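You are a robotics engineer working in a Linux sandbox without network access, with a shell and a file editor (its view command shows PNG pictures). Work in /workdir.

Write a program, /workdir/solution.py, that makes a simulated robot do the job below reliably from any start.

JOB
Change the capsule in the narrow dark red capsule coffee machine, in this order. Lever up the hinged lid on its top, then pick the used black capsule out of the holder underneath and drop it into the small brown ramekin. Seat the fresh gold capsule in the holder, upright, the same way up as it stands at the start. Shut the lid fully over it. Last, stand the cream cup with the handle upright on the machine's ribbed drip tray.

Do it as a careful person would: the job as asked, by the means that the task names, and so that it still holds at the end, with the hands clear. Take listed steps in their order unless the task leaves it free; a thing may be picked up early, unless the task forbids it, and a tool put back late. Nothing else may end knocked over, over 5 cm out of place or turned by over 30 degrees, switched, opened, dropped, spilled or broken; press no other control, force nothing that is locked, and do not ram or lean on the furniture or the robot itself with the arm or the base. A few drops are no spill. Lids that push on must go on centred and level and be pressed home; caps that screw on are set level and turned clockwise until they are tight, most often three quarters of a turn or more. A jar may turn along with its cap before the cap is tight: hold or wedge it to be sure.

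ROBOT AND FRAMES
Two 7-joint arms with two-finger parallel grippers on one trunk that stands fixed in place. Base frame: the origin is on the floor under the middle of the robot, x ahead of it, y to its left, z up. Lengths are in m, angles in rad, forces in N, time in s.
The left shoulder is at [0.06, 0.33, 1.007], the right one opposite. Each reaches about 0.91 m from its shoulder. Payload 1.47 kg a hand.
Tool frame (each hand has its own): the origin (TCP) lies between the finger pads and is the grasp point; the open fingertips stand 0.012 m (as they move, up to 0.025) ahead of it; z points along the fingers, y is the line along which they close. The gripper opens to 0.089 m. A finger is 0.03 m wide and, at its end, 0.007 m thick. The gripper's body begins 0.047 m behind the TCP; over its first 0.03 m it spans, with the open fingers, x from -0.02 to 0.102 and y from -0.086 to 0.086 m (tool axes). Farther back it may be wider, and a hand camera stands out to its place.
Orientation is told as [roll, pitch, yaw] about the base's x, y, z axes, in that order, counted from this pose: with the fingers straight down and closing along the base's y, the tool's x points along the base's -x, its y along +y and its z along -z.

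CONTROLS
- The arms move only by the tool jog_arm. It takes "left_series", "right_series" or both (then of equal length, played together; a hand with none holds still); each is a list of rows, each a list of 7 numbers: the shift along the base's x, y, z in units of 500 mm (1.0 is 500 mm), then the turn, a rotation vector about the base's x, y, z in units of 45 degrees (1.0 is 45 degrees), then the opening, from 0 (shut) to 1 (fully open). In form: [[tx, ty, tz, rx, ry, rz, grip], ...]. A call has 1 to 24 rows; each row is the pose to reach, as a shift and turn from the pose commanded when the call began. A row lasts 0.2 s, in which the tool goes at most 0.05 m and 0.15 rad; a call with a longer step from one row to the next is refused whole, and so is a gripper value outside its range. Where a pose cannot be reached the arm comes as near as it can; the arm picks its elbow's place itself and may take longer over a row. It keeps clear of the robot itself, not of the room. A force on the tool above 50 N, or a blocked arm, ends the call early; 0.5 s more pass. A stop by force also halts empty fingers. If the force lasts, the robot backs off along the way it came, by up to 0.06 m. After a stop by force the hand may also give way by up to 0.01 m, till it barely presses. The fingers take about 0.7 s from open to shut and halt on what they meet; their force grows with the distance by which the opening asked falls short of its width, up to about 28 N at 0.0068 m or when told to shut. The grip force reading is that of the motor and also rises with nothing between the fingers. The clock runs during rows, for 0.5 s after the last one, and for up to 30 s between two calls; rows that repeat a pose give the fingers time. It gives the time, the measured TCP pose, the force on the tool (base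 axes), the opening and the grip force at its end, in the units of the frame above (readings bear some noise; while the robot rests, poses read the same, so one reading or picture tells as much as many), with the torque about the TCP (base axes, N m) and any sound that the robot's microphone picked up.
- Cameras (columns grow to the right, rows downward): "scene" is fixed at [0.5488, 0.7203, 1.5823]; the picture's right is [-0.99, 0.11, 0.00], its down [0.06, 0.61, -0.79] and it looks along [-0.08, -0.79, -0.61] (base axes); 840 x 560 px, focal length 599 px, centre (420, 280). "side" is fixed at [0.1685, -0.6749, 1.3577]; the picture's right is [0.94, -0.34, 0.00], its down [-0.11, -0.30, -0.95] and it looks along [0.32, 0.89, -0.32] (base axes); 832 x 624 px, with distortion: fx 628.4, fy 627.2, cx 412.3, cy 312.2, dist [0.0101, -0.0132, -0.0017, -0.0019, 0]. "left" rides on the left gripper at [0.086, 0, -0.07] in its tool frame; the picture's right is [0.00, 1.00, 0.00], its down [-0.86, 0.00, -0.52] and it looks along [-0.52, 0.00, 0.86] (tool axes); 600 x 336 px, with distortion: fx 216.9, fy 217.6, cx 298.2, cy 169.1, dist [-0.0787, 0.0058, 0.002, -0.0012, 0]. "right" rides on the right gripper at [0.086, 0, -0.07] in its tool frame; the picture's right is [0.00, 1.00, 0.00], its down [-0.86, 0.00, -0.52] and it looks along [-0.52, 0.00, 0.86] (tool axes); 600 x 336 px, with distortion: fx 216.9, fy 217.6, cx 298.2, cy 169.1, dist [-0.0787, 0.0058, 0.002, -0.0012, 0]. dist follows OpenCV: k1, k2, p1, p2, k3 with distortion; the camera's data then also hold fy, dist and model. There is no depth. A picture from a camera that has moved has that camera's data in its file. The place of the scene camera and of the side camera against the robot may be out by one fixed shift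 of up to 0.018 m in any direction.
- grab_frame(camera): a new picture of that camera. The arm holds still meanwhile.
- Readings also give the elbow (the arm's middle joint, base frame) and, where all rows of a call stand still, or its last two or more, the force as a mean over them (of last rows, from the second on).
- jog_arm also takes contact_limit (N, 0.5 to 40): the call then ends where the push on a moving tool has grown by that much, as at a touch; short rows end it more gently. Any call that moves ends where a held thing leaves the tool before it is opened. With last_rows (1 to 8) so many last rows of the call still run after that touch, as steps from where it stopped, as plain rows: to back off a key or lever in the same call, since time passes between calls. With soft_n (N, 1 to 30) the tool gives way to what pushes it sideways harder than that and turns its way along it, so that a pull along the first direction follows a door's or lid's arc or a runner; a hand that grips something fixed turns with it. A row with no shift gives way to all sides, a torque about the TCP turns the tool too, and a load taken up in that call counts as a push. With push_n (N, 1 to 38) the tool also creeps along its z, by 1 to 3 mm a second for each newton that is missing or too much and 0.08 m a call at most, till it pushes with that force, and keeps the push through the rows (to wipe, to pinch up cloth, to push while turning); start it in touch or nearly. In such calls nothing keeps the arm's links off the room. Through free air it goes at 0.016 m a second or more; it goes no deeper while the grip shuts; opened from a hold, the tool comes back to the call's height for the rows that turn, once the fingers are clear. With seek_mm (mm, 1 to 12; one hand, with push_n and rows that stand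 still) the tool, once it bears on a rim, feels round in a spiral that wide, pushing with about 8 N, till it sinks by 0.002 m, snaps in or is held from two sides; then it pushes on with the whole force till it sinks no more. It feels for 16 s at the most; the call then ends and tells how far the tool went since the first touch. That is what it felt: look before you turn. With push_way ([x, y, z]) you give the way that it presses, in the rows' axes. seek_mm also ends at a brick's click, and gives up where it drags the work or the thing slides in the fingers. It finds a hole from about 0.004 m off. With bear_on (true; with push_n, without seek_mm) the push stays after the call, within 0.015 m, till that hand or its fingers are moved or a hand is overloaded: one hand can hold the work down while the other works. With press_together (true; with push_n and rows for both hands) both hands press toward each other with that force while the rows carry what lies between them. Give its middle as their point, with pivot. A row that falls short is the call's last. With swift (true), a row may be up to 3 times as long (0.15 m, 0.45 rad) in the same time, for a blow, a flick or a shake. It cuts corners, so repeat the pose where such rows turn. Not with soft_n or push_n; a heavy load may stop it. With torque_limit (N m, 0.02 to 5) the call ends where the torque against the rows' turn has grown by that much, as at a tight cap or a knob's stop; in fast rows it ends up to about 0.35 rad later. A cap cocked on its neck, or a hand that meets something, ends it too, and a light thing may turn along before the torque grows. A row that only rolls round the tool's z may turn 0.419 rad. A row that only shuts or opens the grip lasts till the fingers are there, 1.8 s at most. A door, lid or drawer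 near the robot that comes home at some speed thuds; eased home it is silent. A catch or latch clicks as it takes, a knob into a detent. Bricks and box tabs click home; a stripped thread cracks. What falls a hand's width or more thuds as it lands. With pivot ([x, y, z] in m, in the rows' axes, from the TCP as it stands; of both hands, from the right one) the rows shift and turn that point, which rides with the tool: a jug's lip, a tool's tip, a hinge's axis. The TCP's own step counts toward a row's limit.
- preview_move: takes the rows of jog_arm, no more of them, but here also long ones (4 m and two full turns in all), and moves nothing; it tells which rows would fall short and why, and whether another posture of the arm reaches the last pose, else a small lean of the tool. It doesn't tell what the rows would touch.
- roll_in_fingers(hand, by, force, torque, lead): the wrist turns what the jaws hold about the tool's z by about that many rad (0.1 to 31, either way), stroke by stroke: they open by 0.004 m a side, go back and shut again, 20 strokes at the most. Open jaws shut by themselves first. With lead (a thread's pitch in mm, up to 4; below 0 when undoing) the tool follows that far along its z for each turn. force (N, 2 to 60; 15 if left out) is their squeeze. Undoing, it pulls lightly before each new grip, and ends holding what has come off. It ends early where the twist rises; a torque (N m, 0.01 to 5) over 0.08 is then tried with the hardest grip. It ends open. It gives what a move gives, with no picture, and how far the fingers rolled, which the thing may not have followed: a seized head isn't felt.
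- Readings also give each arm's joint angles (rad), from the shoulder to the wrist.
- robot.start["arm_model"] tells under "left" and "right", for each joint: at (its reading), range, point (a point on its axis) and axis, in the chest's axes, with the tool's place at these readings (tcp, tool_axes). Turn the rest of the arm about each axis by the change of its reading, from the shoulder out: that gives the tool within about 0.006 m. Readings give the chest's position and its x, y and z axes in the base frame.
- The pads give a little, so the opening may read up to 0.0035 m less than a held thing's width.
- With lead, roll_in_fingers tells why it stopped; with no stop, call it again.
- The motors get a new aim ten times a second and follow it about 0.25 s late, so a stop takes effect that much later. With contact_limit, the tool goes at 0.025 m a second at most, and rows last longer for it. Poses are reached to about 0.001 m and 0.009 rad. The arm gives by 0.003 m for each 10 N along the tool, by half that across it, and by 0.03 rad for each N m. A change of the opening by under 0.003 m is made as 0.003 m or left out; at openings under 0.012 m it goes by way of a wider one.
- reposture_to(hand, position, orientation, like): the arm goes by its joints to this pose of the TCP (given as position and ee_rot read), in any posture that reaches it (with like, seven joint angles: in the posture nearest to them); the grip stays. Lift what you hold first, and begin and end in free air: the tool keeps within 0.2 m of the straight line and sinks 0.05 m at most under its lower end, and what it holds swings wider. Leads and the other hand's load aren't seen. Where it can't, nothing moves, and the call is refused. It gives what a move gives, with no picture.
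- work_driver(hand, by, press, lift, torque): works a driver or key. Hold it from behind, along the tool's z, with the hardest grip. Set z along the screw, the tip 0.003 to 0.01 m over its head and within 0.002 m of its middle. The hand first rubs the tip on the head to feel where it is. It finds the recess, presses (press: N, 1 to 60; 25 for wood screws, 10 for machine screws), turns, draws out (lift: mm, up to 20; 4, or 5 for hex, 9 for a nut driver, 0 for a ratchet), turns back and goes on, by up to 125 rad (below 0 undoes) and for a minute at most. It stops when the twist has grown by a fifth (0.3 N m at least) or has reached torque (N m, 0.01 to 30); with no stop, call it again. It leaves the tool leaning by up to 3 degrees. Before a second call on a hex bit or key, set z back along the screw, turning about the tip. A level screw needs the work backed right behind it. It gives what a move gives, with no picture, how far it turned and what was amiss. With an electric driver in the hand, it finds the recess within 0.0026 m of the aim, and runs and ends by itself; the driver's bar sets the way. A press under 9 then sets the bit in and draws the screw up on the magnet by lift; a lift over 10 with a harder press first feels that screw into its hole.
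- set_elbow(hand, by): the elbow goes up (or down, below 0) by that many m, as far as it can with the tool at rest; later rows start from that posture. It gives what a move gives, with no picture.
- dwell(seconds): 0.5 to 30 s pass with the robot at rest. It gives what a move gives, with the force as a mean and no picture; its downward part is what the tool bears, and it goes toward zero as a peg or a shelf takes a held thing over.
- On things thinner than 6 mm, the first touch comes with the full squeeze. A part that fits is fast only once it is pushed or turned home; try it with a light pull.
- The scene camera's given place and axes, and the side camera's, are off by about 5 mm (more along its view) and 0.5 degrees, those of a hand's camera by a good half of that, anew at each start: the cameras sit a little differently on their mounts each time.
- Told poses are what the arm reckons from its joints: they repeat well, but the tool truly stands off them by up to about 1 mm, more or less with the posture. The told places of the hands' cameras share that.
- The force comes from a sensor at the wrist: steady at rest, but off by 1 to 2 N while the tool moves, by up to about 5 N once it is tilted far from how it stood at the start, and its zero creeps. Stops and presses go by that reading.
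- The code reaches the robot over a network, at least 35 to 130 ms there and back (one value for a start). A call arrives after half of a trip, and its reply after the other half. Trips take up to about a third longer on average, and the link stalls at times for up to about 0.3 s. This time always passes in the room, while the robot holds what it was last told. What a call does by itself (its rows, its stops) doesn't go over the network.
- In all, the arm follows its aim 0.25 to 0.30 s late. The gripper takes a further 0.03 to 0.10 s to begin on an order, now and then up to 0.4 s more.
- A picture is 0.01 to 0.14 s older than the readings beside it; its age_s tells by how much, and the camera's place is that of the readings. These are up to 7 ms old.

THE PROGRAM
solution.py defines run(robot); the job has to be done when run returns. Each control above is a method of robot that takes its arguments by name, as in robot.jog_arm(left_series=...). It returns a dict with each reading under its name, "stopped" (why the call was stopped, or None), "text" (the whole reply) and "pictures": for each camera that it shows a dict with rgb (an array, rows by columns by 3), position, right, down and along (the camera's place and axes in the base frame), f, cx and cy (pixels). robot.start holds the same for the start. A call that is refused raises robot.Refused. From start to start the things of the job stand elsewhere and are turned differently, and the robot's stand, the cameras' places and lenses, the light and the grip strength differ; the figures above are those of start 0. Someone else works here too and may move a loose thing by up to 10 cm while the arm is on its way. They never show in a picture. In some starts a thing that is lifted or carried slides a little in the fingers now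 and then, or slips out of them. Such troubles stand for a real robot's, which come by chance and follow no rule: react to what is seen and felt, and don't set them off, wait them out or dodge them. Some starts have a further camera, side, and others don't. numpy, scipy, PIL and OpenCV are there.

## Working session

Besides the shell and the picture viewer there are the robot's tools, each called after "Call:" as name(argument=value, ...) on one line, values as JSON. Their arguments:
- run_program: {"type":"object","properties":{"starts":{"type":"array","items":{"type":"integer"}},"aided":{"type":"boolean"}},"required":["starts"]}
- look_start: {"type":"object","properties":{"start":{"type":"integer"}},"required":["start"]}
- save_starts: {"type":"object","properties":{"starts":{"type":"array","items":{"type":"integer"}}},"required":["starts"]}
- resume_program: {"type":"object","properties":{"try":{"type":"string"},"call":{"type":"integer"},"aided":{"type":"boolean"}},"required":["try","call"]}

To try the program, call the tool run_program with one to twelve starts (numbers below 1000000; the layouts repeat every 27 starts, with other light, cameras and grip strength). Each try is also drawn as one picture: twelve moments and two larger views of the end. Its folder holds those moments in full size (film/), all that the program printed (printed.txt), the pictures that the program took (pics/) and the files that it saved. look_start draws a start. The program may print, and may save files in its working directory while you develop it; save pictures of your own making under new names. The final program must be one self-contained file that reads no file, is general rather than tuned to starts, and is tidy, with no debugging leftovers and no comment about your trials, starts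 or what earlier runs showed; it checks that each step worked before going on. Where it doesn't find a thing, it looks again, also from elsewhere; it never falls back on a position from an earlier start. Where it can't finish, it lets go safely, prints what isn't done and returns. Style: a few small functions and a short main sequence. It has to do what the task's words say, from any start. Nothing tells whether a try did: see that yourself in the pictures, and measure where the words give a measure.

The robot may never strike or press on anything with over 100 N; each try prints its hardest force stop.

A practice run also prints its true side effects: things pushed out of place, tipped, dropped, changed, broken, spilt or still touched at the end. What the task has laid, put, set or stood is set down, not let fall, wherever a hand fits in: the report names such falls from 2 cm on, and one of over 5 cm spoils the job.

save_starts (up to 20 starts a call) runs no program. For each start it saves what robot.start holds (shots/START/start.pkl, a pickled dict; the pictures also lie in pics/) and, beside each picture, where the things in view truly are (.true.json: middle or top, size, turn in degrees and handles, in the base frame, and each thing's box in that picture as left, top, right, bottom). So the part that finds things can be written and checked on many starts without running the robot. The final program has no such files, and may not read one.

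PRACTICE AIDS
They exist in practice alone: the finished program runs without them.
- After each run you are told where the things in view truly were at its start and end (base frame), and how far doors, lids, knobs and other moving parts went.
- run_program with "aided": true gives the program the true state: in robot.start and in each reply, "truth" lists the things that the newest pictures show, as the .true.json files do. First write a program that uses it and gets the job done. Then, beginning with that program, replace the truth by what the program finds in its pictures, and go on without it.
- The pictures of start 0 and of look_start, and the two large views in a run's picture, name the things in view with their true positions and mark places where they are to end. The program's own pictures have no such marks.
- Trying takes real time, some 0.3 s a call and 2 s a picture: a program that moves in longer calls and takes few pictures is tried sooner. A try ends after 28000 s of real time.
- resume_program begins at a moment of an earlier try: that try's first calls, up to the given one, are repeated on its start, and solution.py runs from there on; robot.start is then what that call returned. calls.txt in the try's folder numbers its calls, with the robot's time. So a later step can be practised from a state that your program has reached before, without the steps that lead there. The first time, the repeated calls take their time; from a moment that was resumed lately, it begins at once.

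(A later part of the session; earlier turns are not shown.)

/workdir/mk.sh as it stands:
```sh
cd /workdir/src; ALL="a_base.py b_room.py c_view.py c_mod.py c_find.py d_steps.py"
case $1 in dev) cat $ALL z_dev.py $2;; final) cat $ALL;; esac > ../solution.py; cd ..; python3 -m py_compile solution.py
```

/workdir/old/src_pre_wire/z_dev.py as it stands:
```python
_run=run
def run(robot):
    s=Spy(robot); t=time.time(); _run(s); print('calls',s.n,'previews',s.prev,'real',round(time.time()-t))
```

```bash
cd /workdir && cat src/c_view.py src/c_mod.py src/c_find.py
```

```text
# ---------------------------------------------------------------- pictures

class View:
    """A picture, as colours (log red/green, log blue/green, log green) and edges, with its camera."""

    def __init__(self, picture, mount=(0, 0, 0)):
        self.axes = np.array([picture['right'], picture['down'], picture['along']])
        self.place = picture['position'] + mount @ self.axes
        self.focus = np.array([picture['f'], picture.get('fy', picture['f'])])
        self.centre = np.array([picture['cx'], picture['cy']])
        self.lens = picture.get('dist', np.zeros(5))
        light = cv2.GaussianBlur(np.log(picture['rgb'].astype(np.float32) + 8), (0, 0), .8)
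        red, green, blue = cv2.split(light)
        self.colours, self.paleness, self.masks = np.dstack([red - green, blue - green, green]), blue - red, {}
        dx, dy = (cv2.Sobel(light, -1, *order, scale=1 / 8) for order in ((1, 0), (0, 1)))
        self.edges = np.dstack([(dx * dx).sum(2), (dx * dy).sum(2), (dy * dy).sum(2)])

    def pixels(self, points):
        seen = (points - self.place) @ self.axes.T
        depth = np.maximum(seen[..., 2], .01)
        x, y = (np.clip(seen[..., k] / depth, -2, 2) for k in (0, 1))
        k1, k2, p1, p2, _ = self.lens
        square = x * x + y * y
        scale = 1 + square * (k1 + k2 * square) + 2 * (p1 * y + p2 * x)
        pixels = np.stack([x * scale + p2 * square, y * scale + p1 * square], -1) * self.focus + self.centre
        return pixels.astype(np.float32)

    def sample(self, layer, points):
        """A layer's values at rows of points; zero outside the picture."""
        return cv2.remap(layer, self.pixels(points), None, cv2.INTER_LINEAR)

    def share(self, colour, points):
        """For each row of points, the share of them that has the colour."""
        if colour not in self.masks:
            low, high = np.float32(colour).T
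            self.masks[colour] = np.clip(np.minimum(self.colours - low, high - self.colours).min(2) / .1 + .5, 0, 1)
        return self.sample(self.masks[colour], points).mean(-1)

    def edge(self, lines):
        """For each row of strokes, how clearly edges run along them."""
        ends = self.pixels(lines)
        x, y = np.moveaxis(ends[..., 1, :] - ends[..., 0, :], -1, 0)
        xx, xy, yy = np.moveaxis(cv2.remap(self.edges, ends.mean(-2), None, cv2.INTER_LINEAR), -1, 0)
        along = np.clip((xx * x * x + 2 * xy * x * y + yy * y * y) / (x * x + y * y + 1e-9), 0, xx + yy)
        return ((xx + yy - along) ** .25 - along ** .25).mean(-1)

    def outline(self, body, place):
        """The strokes round a convex body as it shows at a place, and points just within and beyond them."""
        points = placed(body, place)[0]
        hull = cv2.convexHull(self.pixels(points), returnPoints=False).ravel()
        lines = strokes(points[np.r_[hull, hull[0]]], length=.002)
        middles = lines.mean(1)
        outward = np.cross(lines[:, 1] - lines[:, 0], middles - self.place)
        outward *= .0025 / np.linalg.norm(outward, axis=1, keepdims=True)
        return lines, middles - outward, middles + outward

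    def beside(self, points, body, margin=0):
        """Which of the points show beside a convex body, by a margin in pixels."""
        hull = cv2.convexHull(self.pixels(body))
        return np.array([cv2.pointPolygonTest(hull, pixel, True) < -margin for pixel in self.pixels(points).tolist()])


def strokes(*lines, length=.005):
    """Cuts lines, each given by its corners, into short strokes of two points."""
    pieces = []
    for line in lines:
        for a, b in zip(line, line[1:]):
            cuts = np.linspace(a, b, int(np.linalg.norm(np.subtract(b, a)) / length) + 2)
            pieces += zip(cuts, cuts[1:])
    return np.array(pieces)


def mirrored(*lines):
    return [np.multiply(line, [1, side, 1]) for line in lines for side in (1, -1)]


def ring(radius, height, count=24):
    return np.array([radius * toward(angle) + height * UP for angle in np.linspace(0, 360, count + 1)])


def turned(*profile):
    return np.concatenate([ring(radius, height)[1:] for radius, height in profile])


def placed(points, places):
    """A model's points for each of one or more places (x, y, z, yaw)."""
    places = np.atleast_2d(places)
    turns = Rotation.from_euler('z', places[:, 3:], degrees=True).as_matrix()
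    moved = points.reshape(-1, 3) @ turns.transpose(0, 2, 1) + places[:, None, :3]
    return moved.reshape(len(places), *points.shape)


def best(score, guess, spans, steps, rounds=3):
    """Searches ever finer grids round a guess; returns the numbers with the highest score, and that score."""
    for _ in range(rounds):
        counts = np.round(np.divide(spans, steps))
        grid = guess + np.array(list(product(*(np.arange(-n, n + 1) for n in counts)))) * steps
        scores = np.concatenate([score(part) for part in np.array_split(grid, len(grid) // 500 + 1)])
        guess, spans, steps = grid[scores.argmax()], np.minimum(spans, steps), np.divide(steps, 2)
    return guess, scores.max()


# The camera's place and the outline of the open fingers, in tool axes.
CAMERA = np.array([.086, 0, -.07])
FINGERS = strokes(*mirrored(
    [(-.0158, .0444, -.018), (-.0148, .0444, .008)], [(-.011, .0444, .0112), (.011, .0444, .0112)],
    [(.015, .0455, .0088), (.015, .0495, .0095)], [(.015, .051, .005), (.015, .054, -.018)]), length=.002)


def hand_view(arm):
    """A picture from a hand's camera; where the open fingers appear in it tells how it sits on its mount."""
    picture = arm.robot.grab_frame(camera=arm.side)['pictures'][arm.side]
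    if arm.gap > FULL_GAP - .001:
        arm.open_pictures.append(picture['rgb'])
        view = View({**picture, 'rgb': np.mean(arm.open_pictures, 0)})
        fingers = arm.place + FINGERS @ arm.axes.T
        arm.mount, _ = best(lambda mounts: view.edge(fingers - (mounts @ view.axes)[:, None, None]),
                            0, (.007, .007, .01), (.001, .001, .001))
    return View(picture, arm.mount)


# ---------------------------------------------------------------- what the things look like

# Bounds of colours, as a View has them.
CRIMSON = (.45, 2), (.03, 1), (2, 5)
BROWN = (.4, .85), (-1.1, -.4), (2.8, 4.75)
CREAM = (-.14, .1), (-.2, .08), (4.2, 6)
GOLD = (.12, .55), (-1.6, -.52), (2.5, 6)
BLACK = (-.25, .25), (-.3, .3), (0, 3.6)

# In the machine's frame: points within its red parts, and its edges.
RED_PARTS = np.array([*product((.06, .11, .16), (-.045, .045), (.9, .96, 1.02, 1.07)),
                      *product((-.035, 0, .03), (-.04, 0, .04), (1.035, 1.055))])
FRONT_EDGES = mirrored([(-.034, 0, 1.08), (-.034, .036, 1.08)], [(-.034, 0, 1.066), (-.034, .036, 1.066)],
                       [(-.039, .0475, 1.034), (-.039, .0475, 1.058)], [(-.042, 0, 1.0275), (-.042, .04, 1.0275)])
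MACHINE_EDGES = strokes(*FRONT_EDGES, *mirrored(
    [(-.076, 0, .86), (-.076, .06, .86)], [(-.07, .063, .868), (.045, .063, .868)],
    [(-.071, 0, .88), (-.071, .055, .88)], [(.05, 0, .88), (.05, .055, .88)],
    [(.052, .06, .9), (.052, .06, 1.)]), length=.01)
HOLDER_EDGES = strokes(*FRONT_EDGES, *mirrored(
    [(-.022, 0, 1.08), (-.022, .022, 1.08), (.022, .022, 1.08)],
    [(-.034, .0392, 1.08), (.034, .0392, 1.08), (.034, .015, 1.08)]))

# From the hinge of the shut lid: the middle line of its bar, its other edges, and points within it.
BAR_LINE = strokes([BAR - (0, .02, 0), BAR + (0, .02, 0)], length=.003)
LID_EDGES = strokes(*mirrored(*([(-.087, v, .006), (-.103, v, .006)] for v in (.0248, .0338)),
                              [(-.04, .041, -.011), (-.075, .041, -.011)], [(-.08, 0, .012), (-.08, .03, .012)]))
LID_BODY = np.array(list(product((-.045, -.06, -.075), (-.035, .035), (0,))))

# From their feet: the cup, its handle, and a capsule's flange and cone; a lying one has its flange toward x.
CUP_BODY = turned((.022, 0), (.036, .018), (.0445, .04), (.049, .076))
CUP_HANDLE = np.concatenate([turned((.0024, -.0038), (.0045, 0), (.0024, .0038))[::2] + (reach, 0, z) for reach, z in (
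    (.045, .057), (.062, .06), (.074, .052), (.076, .043), (.065, .031), (.04, .024))])
STANDING = turned((.018, 0), (.018, .0015)), turned((.0148, .001), (.012, .0225), (.006, .026), (.001, .027))
INVERTED = [.027 * UP - part for part in STANDING]
LYING = [Rotation.from_euler('y', -107.6, degrees=True).apply(part) + (.01, 0, .018) for part in STANDING]


class Vessel:
    """Shows as an edge along its rim, with none just beyond, and as its colour within."""
    level, distance = .24, .22

    def __init__(self, name, radius, height, colour):
        self.name, self.height, self.colour = name, height, colour
        self.rim, self.beyond = (strokes(ring(r, height, 32), length=.02) for r in (radius, radius + .01))
        self.within = np.r_[ring(.8 * radius, height, 10), ring(.45 * radius, .6 * height, 5)]

    def score(self, view, places):
        edges = view.edge(placed(self.rim, places)) - .5 * view.edge(placed(self.beyond, places))
        return edges + .2 * view.share(self.colour, placed(self.within, places)) - .1


class Capsule:
    """Shows as a spot of its colour that runs on in no direction."""
    level, distance, height = .4, .18, .014
    within = turned((.004, height), (.009, height), (.013, height))[::3]
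    around = ring(.036, height)[1:]

    def __init__(self, name, colour):
        self.name, self.colour = name, colour

    def score(self, view, places):
        around = view.share(self.colour, placed(self.around, places).reshape(-1, 2, 3)).reshape(len(places), -1)
        return view.share(self.colour, placed(self.within, places)) - .7 * around.max(1) - .5 * around.mean(1)

    def fit(self, views, body, place):
        """Shifts the body from a place till its outline fits; returns the place and how well it fits."""
        outlines = [capsule_outline(view, body, place) for view in views]

        def score(shifts):
            return sum(2 * view.edge(placed(lines, shifts)) + view.share(self.colour, placed(within, shifts))
                       - view.share(self.colour, placed(beyond, shifts))
                       for view, (lines, within, beyond) in zip(views, outlines))

        shift, fit = best(score, 0, (.012, .012, 0, 0), (.002, .002, 1, 1))
        return place + shift, fit

    def attitude(self, views, near):
        """How the capsule rests: the body that fits best, its foot, and the direction of its flange."""
        guesses = [(STANDING, 0), (INVERTED, 0), *product([LYING], range(0, 360, 10))]
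        body, place, _ = max(((body, *self.fit(views, body, np.r_[near + .002 * UP, yaw])) for body, yaw in guesses),
                             key=lambda result: result[2])
        return body, place[:3], place[3]


RAMEKIN = Vessel('ramekin', .039, .043, BROWN)
DISH = Vessel('dish', .069, .021, CREAM)
CUP = Vessel('cup', .048, .078, CREAM)
USED, FRESH = Capsule('used capsule', BLACK), Capsule('fresh capsule', GOLD)


def capsule_outline(view, body, place):
    """The outlines of the flange and the cone, each where it shows beside the other."""
    outlines = []
    for part, other in (body, body[::-1]):
        lines, within, beyond = view.outline(part, place)
        seen = view.beside(lines.mean(1), placed(other, place)[0])
        outlines.append((lines[seen], within[seen], beyond[seen]))
    return [np.concatenate(pair) for pair in zip(*outlines)]


def handle_direction(view, foot):
    """The direction in which a pale stub stands out from the cup."""
    def score(yaw):
        lines, within, beyond = view.outline(CUP_HANDLE, np.r_[foot, yaw])
        seen = view.beside(within, foot + CUP_BODY, 3)
        paler = np.subtract(*view.sample(view.paleness, np.array([within, beyond])))
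        signs = np.minimum(view.edge(lines[:, None]), .2) + 2 * paler.clip(-.08, .08) - .06
        return signs[seen].sum() / np.sqrt(seen.sum() + 5)

    return max(range(0, 360, 3), key=score)


def lid_angle(room, view):
    def score(angle):
        turn = Rotation.from_euler('y', angle, degrees=True).as_matrix()
        bar = BAR_LINE @ turn.T
        lines = HINGE + np.r_[LID_EDGES @ turn.T, bar + .0047 * UP, bar - .0047 * UP]
        place = np.r_[room.origin, room.yaw]
        return view.edge(placed(lines, place))[0] + .1 * view.share(BLACK, placed(HINGE + LID_BODY @ turn.T, place))[0]

    return max(range(LID_OPEN + 1), key=score)


def machine_from_afar(views):
    """The machine's place (x, y, 0, yaw), by its colour and then by its edges."""
    def redness(places):
        return np.mean([view.share(CRIMSON, placed(RED_PARTS, places)) for view in views], 0)

    def score(places):
        return np.mean([view.edge(placed(MACHINE_EDGES, places)) for view in views[:2]], 0) + .3 * redness(places)

    guesses = [best(redness, (.6, 0, 0, yaw), (.3, .7, 0, 0), (.02, .02, 1, 1), 1)[0] for yaw in range(-72, 73, 24)]
    place, fit = max((best(score, guess, (.06, .06, 0, 12), (.005, .005, 1, 4), 2) for guess in guesses),
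                     key=lambda result: result[1])
    if fit < .25:
        raise Stuck('the machine is not to be seen')
    return place


def fit_machine(room, view, edges):
    """Corrects the machine's place by these of its edges."""
    place, fit = best(lambda places: view.edge(placed(edges, places)), np.r_[room.origin, room.yaw],
                      (.02, .02, 0, 6), (.002, .002, 1, 1.5))
    if fit < .25:
        raise Stuck('the machine does not show where it was')
    room.origin, room.yaw = place[:3], place[3]


def shows_at(thing, view, foot, span=.004):
    """Whether a thing shows within this span of the place where it should be."""
    _, score = best(lambda places: thing.score(view, places), np.r_[foot, 0], (span, span, 0, 0), (.002, .002, 1, 1), 1)
    return score > .8 * thing.level


def locate(room, thing, views, near=None, misses=()):
    """The foot of a thing on the counter or the tray, near a place if one is given; None if it does not show."""
    def places(grid):
        u, v = grid.T[..., None]
        return np.c_[room.at(u, v, np.where((abs(u + .01) < .06) & (abs(v) < .06), TRAY, COUNTER)), 0 * u]

    def scores(grid):
        feet = places(grid)
        allowed = (abs(grid[:, 0] + .12) < .19) & np.all([np.linalg.norm(feet[:, :3] - miss, axis=1) > .04 for miss in misses], 0)
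        return np.linalg.norm([thing.score(view, feet).clip(0) for view in views], 3, axis=0) * allowed

    middle, spans = ((-.12, -.1), (.19, .58)) if near is None else (room.local(near)[:2], (.13, .13))
    spot, score = best(scores, middle, spans, (.004, .004))
    return places(spot[None])[0, :3] if score > thing.level else None


# ---------------------------------------------------------------- looking for things

def survey(room, aside=0):
    """Views the counter from both hands and the scene camera; empty hands are held high for it."""
    for arm in room.arms:
        if arm.load is None:
            withdraw(room, arm)
    for arm in room.arms:
        if arm.load is None and (aside or arm.opening < FULL_GAP):
            arm.opening = FULL_GAP
            arm.go(shifted(arm.rest, (0, aside, 0)))
    room.views = [*map(hand_view, room.arms), View(room.robot.grab_frame(camera='scene')['pictures']['scene'])]
    return room.views


def look_pose(point, yaw, slant, distance):
    """The pose in which a hand's camera sees a point, clear of the fingers, at a slant from straight above."""
    p = pose(point, yaw, slant - 19)
    slant = np.radians(slant)
    return shifted(p, distance * (np.cos(slant) * UP - np.sin(slant) * toward(yaw)) - axes(p) @ CAMERA)


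def close_views(room, thing, foot, slants=(5, 20, 35, 50)):
    """Views of a thing from close by."""
    for arm in room.arms_by_distance(foot):
        make_room(room, arm)
        for slant, turn in product(slants, (15, 45, 75, 105)):
            p = look_pose(foot + .75 * thing.height * UP, arm.bearing(foot) + arm.sign * turn, slant, thing.distance)
            if room.hand_clear(p, margin=.015, opening=FULL_GAP) and arm.reaches([p]):
                approach(room, arm, p)
                yield hand_view(arm)


def find(room, thing, guess=None):
    """Makes sure of a thing from close by, trying the likeliest places in turn; returns that view and its foot."""
    misses = [room.ramekin] if isinstance(thing, Capsule) else []
    for _ in range(5):
        guess = locate(room, thing, room.views, misses=misses) if guess is None else guess
        if guess is None:
            break
        foot = None
        for view in islice(close_views(room, thing, guess), 2):
            foot = locate(room, thing, [view], guess, misses)
            if foot is not None:
                break
        if apart(foot, guess) < .04:
            return view, foot
        misses.append(guess)
        guess = foot
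    raise Stuck(f'the {thing.name} is not to be seen')


def examine(room, capsule):
    """How a capsule rests on the counter, as seen from above and at a slant."""
    view, foot = find(room, capsule)
    if apart(foot, room.dish) < 2 * DISH_RADIUS:
        dish = locate(room, DISH, [view], room.dish)
        room.dish = room.dish if dish is None else dish
    return capsule.attitude([view, *islice(close_views(room, capsule, foot, (30, 42, 55)), 1)], foot)


def find_cup(room, guess):
    view, foot = find(room, CUP, guess)
    room.cup, room.handle = foot, handle_direction(view, foot)


def look_round(room, aside):
    """Surveys the counter and takes a closer look at what is not where it was."""
    views = survey(room, aside)
    place = machine_from_afar(views)
    if apart(place, room.origin) > .015 or abs(place[3] - room.yaw) > 5:
        room.origin, room.yaw = place[:3], place[3]
    room.dish, cup, ramekin = (locate(room, thing, views) for thing in (DISH, CUP, RAMEKIN))
    if apart(cup, room.cup) > .03:
        find_cup(room, room.cup if cup is None else cup)
    if apart(ramekin, room.ramekin) > .03:
        _, room.ramekin = find(room, RAMEKIN, room.ramekin if ramekin is None else ramekin)


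def look_at_front(room):
    """Measures the machine's place and the lid's angle from straight in front; returns that view."""
    arm = room.arms_by_distance(room.origin)[0]
    approach(room, arm, pose(room.at(-.15, 0, 1.17), room.yaw, 35))
    view = hand_view(arm)
    fit_machine(room, view, MACHINE_EDGES)
    angle = lid_angle(room, view)
    room.lid = 0 if angle < 8 else LID_OPEN if angle > 62 else angle
    return view
```

```bash
cd /workdir && cat src/x_fault.py src/x_resume.py src/z_dev.py lg.sh ed.py; ls runs
```

```text
ROOM=[]; spied('__init__',lambda r,room,robot:ROOM.append(room),Room)
RNG=[]; LEFT={'remove_used_capsule':1,'seat_fresh_capsule':1,'serve_cup':1}
def FAULT(s,name,kw,who):
    if name!='jog_arm' or not ROOM: return None
    if not RNG: RNG.append(np.random.default_rng(int(abs(s.start['left_position'][0]*7+s.start['right_position'][1])*1e5)))
    rng=RNG[0]; h='left' if 'left_series' in kw else 'right'; arm=ROOM[0].arms[h=='right']; rows=kw[h+'_series']; step=who[-1] if who else ''
    if arm.load is None or arm.opening or len(rows)<4 or 'contact_limit' in kw or not LEFT.get(step) or rng.random()>len(rows)/(28 if step!='serve_cup' else 60): return None
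    LEFT[step]-=1; k=int(rng.integers(1,len(rows)-1)); s.say('FAULT row',k,'of',len(rows))
    s.r.jog_arm(**{h+'_series':rows[:k]+[r[:6]+[.5] for r in rows[k:k+2]]})
    r=dict(s.r.jog_arm(**{h+'_series':[[0]*7]})); r['stopped']='injected slip'; return r
FIRST=2
def _run(robot):
    if not robot.start.get('pictures'): robot.start=dict(robot.start,pictures={c:robot.grab_frame(camera=c)['pictures'][c] for c in('left','right')})
    room = Room(robot)
    for arm in room.arms: arm.opening=FULL_GAP if arm.gap>.085 else arm.gap
    steps = [open_lid, remove_used_capsule, seat_fresh_capsule, shut_lid, serve_cup][FIRST:FIRST+1]
    while steps and persevere(room, steps[0]):
        steps.pop(0)
    print('left:',steps)


# ---- dev
import pickle,sys,time
np.set_printoptions(precision=4,suppress=True,linewidth=200)
FAULT=None
class Spy:
    def __init__(s,robot):
        s.r=robot; s.start=robot.start; s.Refused=robot.Refused; s.n=0; s.T={}; s.log=open('log.txt','w'); s.k=0; s.prev=0; s.last={}; s.pic=None; s.see(robot.start,'start')
    def see(s,r,name):
        if r.get('truth'):
            names=[t['name'] for t in r['truth']]
            for i,t in enumerate(r['truth']):
                n=t['name']
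                if n=='coffee capsule':
                    old={k:np.array(s.T[k]['centre']) for k in('used','gold') if k in s.T}
                    if 'gold' not in old: n='gold'
                    elif names.count(n)==2:
                        o=[u for u in r['truth'] if u['name']==n and u is not t][0]; d=lambda x,k:np.linalg.norm(old[k]-x['centre']) if k in old else 0
                        n='gold' if min(d(t,'gold'),d(o,'used') if 'used' in old else 9)<=min(d(o,'gold'),d(t,'used') if 'used' in old else 9) else 'used'
                    else: n='used' if 'used' not in old and np.linalg.norm(old['gold']-t['centre'])>.15 else min(old,key=lambda k:np.linalg.norm(old[k]-t['centre']))
                s.T[n]=t
    def say(s,*a): print('   ',*a,file=s.log,flush=True)
    def __getattr__(s,name):
        def call(**kw):
            f=sys._getframe(1); who=[]
            while f and f.f_code.co_name!='persevere': who.append(f.f_code.co_name); f=f.f_back
            who=[w for w in who if w not in('move','<genexpr>','<listcomp>','reaches','go','first_reached','hand_view','w','close_views','approach','make_room')]
            r=FAULT(s,name,kw,who) if FAULT else None
            if r is None: r=getattr(s.r,name)(**kw)
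            s.n+=1; s.see(r,name); tag=who[0] if who else ''; who='<'.join(who[:2])
            if name=='preview_move':
                s.prev+=1; sh=[str(v)[:90] for k,v in r.items() if 'short' in k]
                if sh: print(s.n,'preview',who,sh,file=s.log,flush=True)
                return r
            h='left' if 'left_series' in kw or kw.get('camera',kw.get('hand'))=='left' else 'right'
            now={k[-6:]:(f"{np.round(t.get('centre',t.get('top')),3).tolist()}/{t.get('tilt','')}/{t.get('yaw','')}" if 'now' not in t else f"{t['now']}") for k,t in s.T.items() if k in('used','gold','ramekin','breakfast cup','capsule holder','capsule machine lid','capsule dish')}
            tr=' '.join(k+v for k,v in now.items() if s.last.get(k)!=v).replace(', ',','); s.last=now
            if name=='grab_frame':
                cam=kw['camera']; s.k+=1; p=dict(r['pictures'][cam]); p['png']=cv2.imencode('.png',p.pop('rgb'))[1]; p['T']=dict(s.T); p['cam']=cam
                s.pic=p,f'p{s.k:02d}_{tag}_{cam}.pkl'; pickle.dump(p,open(s.pic[1],'wb'))
                print(s.n,'pic',s.k,cam,who,tr,file=s.log,flush=True); return r
            print(s.n,f"{r['t']:.1f}",name[:3],h[0],who,np.array(r[h+'_position']),'F',np.round(r[h+'_ft_force'],1),'o',round(np.linalg.norm(r[('left' if h=='right' else 'right')+'_ft_force'])),'g',r[h+'_finger_gap'],'q',np.round(r[h+'_joint angles'],1),str(r['stopped'] or '').replace('stopped in row','STOP').replace('the force on the tool changed by as much as was asked','touch').split('; the comm')[0][:150],[l[:80] for l in r['text'].split('\n') if l.startswith('heard')] or '',tr,file=s.log,flush=True)
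            return r
        return call
SPY=[]; LAST=[0]
def true(name):
    T=SPY[0].T; k={'cup':'breakfast cup','dish':'capsule dish','used capsule':'used','fresh capsule':'gold','machine':'capsule holder'}.get(name,name)
    if k not in T: return None,None
    t=T[k]
    if name=='machine': return np.array(t['top']),t['yaw']+90
    return np.r_[t['centre'][:2],t['foot_top_z'][0]]-(.0165*toward(t['yaw']) if name=='cup' else 0),t['yaw']
def err(name,p):
    t=true(name)[0]
    return None if p is None else np.round(p[:3],3) if t is None else 'err '+str(np.round((p[:2]-t[:2])*1000,1))
def spied(name,after,owner=None):
    f=getattr(owner,name) if owner else globals()[name]
    def w(*a,**k):
        r=f(*a,**k); after(r,*a,**k); return r
    w.__name__=name
    setattr(owner,name,w) if owner else globals().__setitem__(name,w)
def _hv(r,arm):
    p,f=SPY[0].pic; p['mount']=arm.mount; p['tcp']=arm.pose; p['gap']=arm.gap; pickle.dump(p,open(f,'wb'))
spied('hand_view',_hv)
spied('best',lambda r,*a,**k:LAST.__setitem__(0,round(float(r[1]),2)))
spied('locate',lambda r,room,thing,views,*a,**k:SPY[0].say('LOC',thing.name,len(views),err(thing.name,r),LAST[0]))
spied('machine_from_afar',lambda r,v:SPY[0].say('AFAR',err('machine',r),round(r[3]-(true('machine')[1] or 0),1)))
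spied('fit_machine',lambda r,room,v,e:SPY[0].say('FIT','front' if e is MACHINE_EDGES else 'holder',err('machine',room.origin),round(room.yaw-(true('machine')[1] or 0),1),LAST[0]))
spied('lid_angle',lambda r,*a:SPY[0].say('LID',r,SPY[0].T.get('capsule machine lid',{}).get('now')))
spied('handle_direction',lambda r,*a:SPY[0].say('HANDLE',r,true('cup')[1]))
spied('attitude',lambda r,c,*a:SPY[0].say('ATT',c.name,'S' if r[0] is STANDING else 'L' if r[0] is LYING else 'I',err(c.name,r[1]),r[2],{k:v for k,v in SPY[0].T.get('gold' if c is FRESH else 'used',{}).items() if k not in('name','box','size')}),Capsule)
spied('look_into_holder',lambda r,*a:SPY[0].say('HOLDER',r[1] and r[1].name))
spied('shows_at',lambda r,t,*a:SPY[0].say('SHOWS',t.name,r,LAST[0]))
spied('stands_in_holder',lambda r,*a:SPY[0].say('UPRIGHT',r,LAST[0]))
_init=Stuck.__init__
Stuck.__init__=lambda s,m:(_init(s,m),SPY[0].say('STUCK',m))[0]
_run=run
def run(robot):
    s=Spy(robot); SPY[:]=[s]; t=time.time(); _run(s); print('calls',s.n,'previews',s.prev,'real',round(time.time()-t))
# lg.sh run [from to] : compact log
sed -n "${2:-1},${3:-9999}p" runs/$1/log.txt | grep -v "survey\|AFAR\|LOC [dcr][a-z]* 3\|withdraw\| pic \|FIT holder\|look_into_holder" | sed 's/<seat_fresh_capsule//; s/<fetch_fresh_capsule//; s/<remove_used_capsule//; s/ o [0-9]* g/ g/; s/  */ /g; s/(left hand)//; s/(right hand)//' | cut -c1-${W:-200}
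def sub(f,a,b):
    s=open('/workdir/src/'+f).read(); assert s.count(a)==1,(f,a,s.count(a)); open('/workdir/src/'+f,'w').write(s.replace(a,b))
def fn(f,name,new):
    """replace a top-level function (or indented method when name starts with 4 blanks)"""
    import re
    s=open('/workdir/src/'+f).read(); ind=name[:len(name)-len(name.lstrip())]
    a=s.index('\n'+ind+'def '+name.strip()+'(')+1
    m=re.search(r'\n\n(?= {0,%d}\S)'%len(ind) if ind else r'\n\n\n|\n*\Z',s[a:]) if not ind else re.search(r'\n\n(?= {4}\S|\n)|\n*\Z',s[a:])
    b=a+m.start()
    if new: s=s[:a]+new.strip('\n')+s[b:]
    else: s=s[:a]+s[b:].lstrip('\n')
    open('/workdir/src/'+f,'w').write(s)
003_start1
004_start1
005_start1
006_start1
007_start1
008_start1
009_start0
010_start0
011_start0
011_start16
012_start12
012_start16
012_start23
012_start5
012_start7
012_start8
013_start13
013_start15
013_start16
013_start19
013_start22
013_start25
013_start3
013_start4
013_start7
014_start1
014_start10
014_start11
014_start14
014_start16
014_start17
014_start18
014_start2
014_start20
014_start21
014_start6
014_start9
015_start0
015_start16
015_start7
016_start0
016_start12
016_start16
016_start23
016_start5
016_start8
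017_start5
018_start1
018_start2
018_start3
018_start4
018_start6
018_start9
```

```bash
cd /workdir && cp -r src old/src_ctx5a && sh mk.sh dev x_fault.py && wc -l solution.py
```

```text
1264 solution.py
```

Call:
run_program(starts=[2,3,4,6,16,5], aided=true)

```text
start 2: the program ran to its end; ended at 919 s after 644 calls; force stops 0; side effects: capsule tipped; capsule was dropped, not set down; picture: runs/019_start2/film.png
truly, at the start (base frame, m): capsule machine lid middle [0.673, 0.04, 1.097], turned to -0.0 degrees (shut 0.0, open 80.0); ramekin middle [0.438, -0.052, 0.881], turned 154.0 degrees; coffee capsule middle [0.51, 0.185, 0.877], turned 180.0 degrees; capsule holder top [0.685, 0.04, 1.065], turned -90.0 degrees; breakfast cup middle [0.532, -0.369, 0.898], turned 112.0 degrees; capsule machine drip tray top [0.672, 0.04, 0.88], turned -90.0 degrees
truly, at the end (base frame, m): capsule machine lid middle [0.724, 0.041, 1.147], turned to 80.0 degrees (shut 0.0, open 80.0); coffee capsule middle [0.435, -0.049, 0.877], turned -38.0 degrees; ramekin middle [0.438, -0.052, 0.881], turned 154.0 degrees; coffee capsule middle [0.463, 0.071, 0.872], turned -42.0 degrees; capsule holder top [0.686, 0.041, 1.065], turned -90.0 degrees; breakfast cup middle [0.532, -0.369, 0.898], turned 112.0 degrees; capsule machine drip tray top [0.673, 0.041, 0.88], turned -90.0 degrees; blender lid middle [0.77, 0.34, 1.222], turned -90.0 degrees
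truly, parts that move: capsule machine lid turns from 0 (shut) to 80 (open) degrees: -0 at the start, -0 to 80 on the way, 80 at the end; coffee machine switch turns from -7 (shut) to 7 (open) degrees: -7 at the start, -7 to -7 on the way, -7 at the end; kettle lid turns from 0 (shut) to 82 (open) degrees: -0 at the start, -0 to -0 on the way, -0 at the end; kettle switch turns from 0 (shut) to 14 (open) degrees: 0 at the start, 0 to 0 on the way, 0 at the end; coffee machine lid turns from 0 (shut) to 100 (open) degrees: -0 at the start, -0 to -0 on the way, -0 at the end; tea towel drawer slides from 0 (shut) to 328 (open) mm: -0 at the start, -0 to -0 on the way, -0 at the end; capsule machine power switch turns from 0 (shut) to 50 (open) degrees: 0 at the start, 0 to 0.1 on the way, 0.1 at the end; long coffee button slides from 0 (shut) to 3 (open) mm: -0 at the start, -0 to -0 on the way, -0 at the end
remove_used_capsule: the left arm was stopped on its way (injected slip)
remove_used_capsule: the used capsule has been moved
remove_used_capsule: the used capsule has been moved
remove_used_capsule: the used capsule has been moved
remove_used_capsule: the used capsule has been moved
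remove_used_capsule: the used capsule has been moved
remove_used_capsule: the used capsule has been moved
seat_fresh_capsule: the left arm was stopped on its way (injected slip)
seat_fresh_capsule: the fresh capsule has been moved
seat_fresh_capsule: the fresh capsule has been moved
seat_fresh_capsule: the fresh capsule has been moved
seat_fresh_capsule: the fresh capsule has been moved
seat_fresh_capsule: the fresh capsule has been moved
seat_fresh_capsule: the fresh capsule has been moved
seat_fresh_capsule: the fresh capsule has been moved
seat_fresh_capsule: the fresh capsule has been moved
seat_fresh_capsule: the fresh capsule has been moved
Not done: seat fresh capsule, shut lid, serve cup
calls 642 previews 186 real 1762

start 3: the program ran to its end; ended at 698 s after 472 calls; force stops 0; side effects: none; picture: runs/019_start3/film.png
truly, at the start (base frame, m): capsule machine lid middle [0.673, 0.04, 1.097], turned to -0.0 degrees (shut 0.0, open 80.0); ramekin middle [0.586, -0.136, 0.881], turned 162.0 degrees; coffee capsule middle [0.51, 0.185, 0.877], turned 180.0 degrees; capsule holder top [0.685, 0.04, 1.065], turned -90.0 degrees; breakfast cup middle [0.496, -0.268, 0.898], turned 6.0 degrees; capsule machine drip tray top [0.672, 0.04, 0.88], turned -90.0 degrees
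truly, at the end (base frame, m): capsule machine lid middle [0.724, 0.041, 1.147], turned to 80.0 degrees (shut 0.0, open 80.0); coffee capsule middle [0.521, 0.023, 0.872], turned 40.0 degrees; ramekin middle [0.586, -0.136, 0.881], turned 162.0 degrees; coffee capsule middle [0.51, 0.185, 0.877], turned 180.0 degrees; capsule holder top [0.686, 0.041, 1.065], turned -90.0 degrees; breakfast cup middle [0.496, -0.268, 0.898], turned 6.0 degrees; capsule machine drip tray top [0.673, 0.041, 0.88], turned -90.0 degrees; blender lid middle [0.77, 0.34, 1.222], turned -90.0 degrees
truly, parts that move: capsule machine lid turns from 0 (shut) to 80 (open) degrees: -0 at the start, -0 to 80 on the way, 80 at the end; coffee machine switch turns from -7 (shut) to 7 (open) degrees: -7 at the start, -7 to -7 on the way, -7 at the end; coffee machine lid turns from 0 (shut) to 100 (open) degrees: -0 at the start, -0 to -0 on the way, -0 at the end; kettle lid turns from 0 (shut) to 82 (open) degrees: -0 at the start, -0 to -0 on the way, -0 at the end; capsule machine power switch turns from 0 (shut) to 50 (open) degrees: 0 at the start, 0 to 0.1 on the way, 0.1 at the end; kettle switch turns from 0 (shut) to 14 (open) degrees: 0 at the start, 0 to 0 on the way, 0 at the end; candle drawer slides from 0 (shut) to 328 (open) mm: 0 at the start, 0 to 0 on the way, 0 at the end; long coffee button slides from 0 (shut) to 3 (open) mm: -0 at the start, -0 to -0 on the way, -0 at the end
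remove_used_capsule: the left arm was stopped on its way (injected slip)
remove_used_capsule: the ramekin is out of reach
remove_used_capsule: the used capsule has been moved
remove_used_capsule: the ramekin is out of reach
remove_used_capsule: the ramekin is out of reach
remove_used_capsule: the ramekin is out of reach
remove_used_capsule: the used capsule has been moved
remove_used_capsule: the ramekin is out of reach
remove_used_capsule: the used capsule has been moved
remove_used_capsule: the used capsule has been moved
Not done: remove used capsule, seat fresh capsule, shut lid, serve cup
calls 471 previews 130 real 1359

start 4: the program ran to its end; ended at 475 s after 379 calls; force stops 0; side effects: capsule tipped; picture: runs/019_start4/film.png
truly, at the start (base frame, m): capsule machine lid middle [0.623, 0.14, 1.097], turned to -0.0 degrees (shut 0.0, open 80.0); ramekin middle [0.416, 0.074, 0.881], turned 60.0 degrees; coffee capsule middle [0.46, 0.285, 0.877], turned 180.0 degrees; capsule holder top [0.635, 0.14, 1.065], turned -90.0 degrees; breakfast cup middle [0.531, -0.336, 0.898], turned -78.0 degrees; capsule machine drip tray top [0.622, 0.14, 0.88], turned -90.0 degrees
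truly, at the end (base frame, m): capsule machine lid middle [0.673, 0.141, 1.147], turned to 78.6 degrees (shut 0.0, open 80.0); coffee capsule middle [0.419, 0.074, 0.877], turned -179.0 degrees; ramekin middle [0.416, 0.074, 0.881], turned 60.0 degrees; coffee capsule middle [0.484, 0.099, 0.872], turned -73.0 degrees; capsule holder top [0.636, 0.141, 1.065], turned -90.0 degrees; breakfast cup middle [0.531, -0.336, 0.898], turned -78.0 degrees; capsule machine drip tray top [0.623, 0.141, 0.88], turned -90.0 degrees; capsule dish middle [0.5, 0.29, 0.871], turned 180.0 degrees; blender lid middle [0.72, 0.44, 1.222], turned -90.0 degrees; coffee machine lid middle [0.738, -0.18, 1.166], turned to -0.0 degrees (shut 0.0, open 100.0); blender jug middle [0.72, 0.415, 1.113], turned -90.0 degrees
truly, parts that move: capsule machine lid turns from 0 (shut) to 80 (open) degrees: -0 at the start, -0 to 78.7 on the way, 78.6 at the end; coffee machine lid turns from 0 (shut) to 100 (open) degrees: -0 at the start, -0 to -0 on the way, -0 at the end; coffee machine switch turns from -7 (shut) to 7 (open) degrees: -7 at the start, -7 to -7 on the way, -7 at the end; kettle lid turns from 0 (shut) to 82 (open) degrees: -0 at the start, -0 to -0 on the way, -0 at the end; kettle switch turns from 0 (shut) to 14 (open) degrees: 0 at the start, 0 to 0 on the way, 0 at the end; tea towel drawer slides from 0 (shut) to 328 (open) mm: -0 at the start, -0 to -0 on the way, -0 at the end; long coffee button slides from 0 (shut) to 3 (open) mm: -0 at the start, -0 to -0 on the way, -0 at the end; espresso button slides from 0 (shut) to 3 (open) mm: -0 at the start, -0 to -0 on the way, -0 at the end
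remove_used_capsule: the left arm was stopped on its way (injected slip)
seat_fresh_capsule: the left arm was stopped on its way (injected slip)
seat_fresh_capsule: the fresh capsule has been moved
seat_fresh_capsule: the fresh capsule has been moved
seat_fresh_capsule: the capsule is out of reach
seat_fresh_capsule: the capsule is out of reach
seat_fresh_capsule: the fresh capsule has been moved
seat_fresh_capsule: the fresh capsule has been moved
seat_fresh_capsule: the fresh capsule has been moved
seat_fresh_capsule: the fresh capsule has been moved
seat_fresh_capsule: the fresh capsule has been moved
Not done: seat fresh capsule, shut lid, serve cup
calls 375 previews 102 real 996

start 6: the program ran to its end; ended at 452 s after 352 calls; force stops 0; side effects: capsule tipped; capsule was dropped, not set down; picture: runs/019_start6/film.png
truly, at the start (base frame, m): capsule machine lid middle [0.673, 0.14, 1.097], turned to -0.0 degrees (shut 0.0, open 80.0); ramekin middle [0.471, 0.103, 0.881], turned 83.0 degrees; coffee capsule middle [0.51, 0.285, 0.877], turned 180.0 degrees; capsule holder top [0.685, 0.14, 1.065], turned -90.0 degrees; breakfast cup middle [0.459, -0.231, 0.898], turned -25.0 degrees; capsule machine drip tray top [0.672, 0.14, 0.88], turned -90.0 degrees
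truly, at the end (base frame, m): capsule machine lid middle [0.724, 0.141, 1.147], turned to 78.5 degrees (shut 0.0, open 80.0); coffee capsule middle [0.471, 0.103, 0.877], turned -29.0 degrees; ramekin middle [0.471, 0.103, 0.881], turned 83.0 degrees; coffee capsule middle [0.508, 0.055, 0.872], turned 129.0 degrees; capsule holder top [0.687, 0.142, 1.065], turned -90.0 degrees; breakfast cup middle [0.459, -0.231, 0.898], turned -25.0 degrees; capsule machine drip tray top [0.674, 0.142, 0.88], turned -90.0 degrees; capsule dish middle [0.55, 0.29, 0.871], turned 180.0 degrees
truly, parts that move: capsule machine lid turns from 0 (shut) to 80 (open) degrees: -0 at the start, -0 to 78.6 on the way, 78.5 at the end; coffee machine switch turns from -7 (shut) to 7 (open) degrees: -7 at the start, -7 to -7 on the way, -7 at the end; coffee machine lid turns from 0 (shut) to 100 (open) degrees: -0 at the start, -0 to -0 on the way, -0 at the end; kettle lid turns from 0 (shut) to 82 (open) degrees: -0 at the start, -0 to -0 on the way, -0 at the end; kettle switch turns from 0 (shut) to 14 (open) degrees: 0 at the start, 0 to 0 on the way, 0 at the end; capsule machine power switch turns from 0 (shut) to 50 (open) degrees: 0 at the start, 0 to 0.1 on the way, 0.1 at the end; candle drawer slides from 0 (shut) to 328 (open) mm: 0 at the start, 0 to 0 on the way, 0 at the end; tea towel drawer slides from 0 (shut) to 328 (open) mm: -0 at the start, -0 to -0 on the way, -0 at the end
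remove_used_capsule: the left arm was stopped on its way (injected slip)
seat_fresh_capsule: the left arm was stopped on its way (injected slip)
seat_fresh_capsule: the capsule is out of reach
seat_fresh_capsule: the capsule is out of reach
seat_fresh_capsule: the capsule is out of reach
seat_fresh_capsule: the capsule is out of reach
seat_fresh_capsule: the capsule is out of reach
seat_fresh_capsule: the capsule is out of reach
seat_fresh_capsule: the capsule is out of reach
seat_fresh_capsule: the capsule is out of reach
seat_fresh_capsule: the capsule is out of reach
Not done: seat fresh capsule, shut lid, serve cup
calls 350 previews 96 real 990

start 16: the program ran to its end; ended at 497 s after 396 calls; force stops 0; side effects: capsule tipped; picture: runs/019_start16/film.png
truly, at the start (base frame, m): capsule machine lid middle [0.61, -0.412, 1.097], turned to -0.0 degrees (shut 0.0, open 80.0); ramekin middle [0.395, -0.421, 0.881], turned -108.0 degrees; coffee capsule middle [0.598, -0.194, 0.877], turned 135.0 degrees; capsule holder top [0.619, -0.421, 1.065], turned -135.0 degrees; breakfast cup middle [0.165, -0.546, 0.898], turned -58.0 degrees; capsule machine drip tray top [0.61, -0.412, 0.88], turned -135.0 degrees
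truly, at the end (base frame, m): capsule machine lid middle [0.646, -0.448, 1.147], turned to 79.6 degrees (shut 0.0, open 80.0); coffee capsule middle [0.402, -0.429, 0.876], turned -174.0 degrees; ramekin middle [0.395, -0.421, 0.881], turned -108.0 degrees; coffee capsule middle [0.593, -0.226, 0.876], turned 146.0 degrees; capsule holder top [0.619, -0.421, 1.065], turned -135.0 degrees; breakfast cup middle [0.165, -0.546, 0.898], turned -58.0 degrees; capsule machine drip tray top [0.61, -0.412, 0.88], turned -135.0 degrees
truly, parts that move: capsule machine lid turns from 0 (shut) to 80 (open) degrees: -0 at the start, -0 to 79.7 on the way, 79.6 at the end; coffee machine switch turns from -7 (shut) to 7 (open) degrees: -7 at the start, -7 to -7 on the way, -7 at the end; kettle switch turns from 0 (shut) to 14 (open) degrees: 0 at the start, 0 to 0 on the way, 0 at the end; coffee machine lid turns from 0 (shut) to 100 (open) degrees: -0 at the start, -0 to -0 on the way, -0 at the end; kettle lid turns from 0 (shut) to 82 (open) degrees: -0 at the start, -0 to -0 on the way, -0 at the end; tea towel drawer slides from 0 (shut) to 328 (open) mm: -0 at the start, -0 to -0 on the way, -0 at the end; long coffee button slides from 0 (shut) to 3 (open) mm: -0 at the start, -0 to -0 on the way, -0 at the end; espresso button slides from 0 (shut) to 3 (open) mm: -0 at the start, -0 to -0 on the way, -0 at the end
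remove_used_capsule: the right arm was stopped on its way (injected slip)
remove_used_capsule: the right arm was stopped on its way (stopped in row 4 (right hand): the held thing left the tool; the commanded pose is now the measured one)
seat_fresh_capsule: the right arm was stopped on its way (injected slip)
seat_fresh_capsule: the capsule is out of reach
seat_fresh_capsule: the capsule is out of reach
seat_fresh_capsule: the capsule is out of reach
seat_fresh_capsule: the capsule is out of reach
seat_fresh_capsule: the capsule is out of reach
seat_fresh_capsule: the capsule is out of reach
seat_fresh_capsule: the capsule is out of reach
seat_fresh_capsule: the capsule is out of reach
seat_fresh_capsule: the capsule is out of reach
Not done: seat fresh capsule, shut lid, serve cup
calls 394 previews 111 real 1056

start 5: the program ran to its end; ended at 374 s after 252 calls; force stops 1, the hardest at 50 N; side effects: none; picture: runs/019_start5/film.png
truly, at the start (base frame, m): capsule machine lid middle [0.723, 0.09, 1.097], turned to -0.0 degrees (shut 0.0, open 80.0); ramekin middle [0.53, 0.043, 0.881], turned 25.0 degrees; coffee capsule middle [0.56, 0.235, 0.877], turned 180.0 degrees; capsule holder top [0.735, 0.09, 1.065], turned -90.0 degrees; breakfast cup middle [0.602, -0.391, 0.898], turned -166.0 degrees; capsule machine drip tray top [0.722, 0.09, 0.88], turned -90.0 degrees
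truly, at the end (base frame, m): capsule machine lid middle [0.724, 0.09, 1.097], turned to -0.0 degrees (shut 0.0, open 80.0); coffee capsule middle [0.531, 0.054, 0.877], turned -174.0 degrees; ramekin middle [0.524, 0.053, 0.881], turned 34.0 degrees; coffee capsule middle [0.735, 0.089, 1.078], turned 177.0 degrees; capsule holder top [0.736, 0.09, 1.065], turned -90.0 degrees; breakfast cup middle [0.695, 0.097, 0.918], turned 152.0 degrees; capsule machine drip tray top [0.723, 0.09, 0.88], turned -90.0 degrees
truly, parts that move: capsule machine lid turns from 0 (shut) to 80 (open) degrees: -0 at the start, -0 to 80 on the way, -0 at the end; coffee machine switch turns from -7 (shut) to 7 (open) degrees: -7 at the start, -7 to -7 on the way, -7 at the end; kettle lid turns from 0 (shut) to 82 (open) degrees: -0 at the start, -0 to -0 on the way, -0 at the end; kettle switch turns from 0 (shut) to 14 (open) degrees: 0 at the start, 0 to 0 on the way, 0 at the end; coffee machine lid turns from 0 (shut) to 100 (open) degrees: -0 at the start, -0 to -0 on the way, -0 at the end; tea towel drawer slides from 0 (shut) to 328 (open) mm: -0 at the start, -0 to -0 on the way, -0 at the end; capsule machine power switch turns from 0 (shut) to 50 (open) degrees: 0 at the start, 0 to 0.1 on the way, 0.1 at the end; long coffee button slides from 0 (shut) to 3 (open) mm: -0 at the start, -0 to -0 on the way, -0 at the end
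seat_fresh_capsule: the left arm was stopped on its way (injected slip)
serve_cup: the right arm was stopped on its way (injected slip)
Done.
calls 249 previews 58 real 876
```

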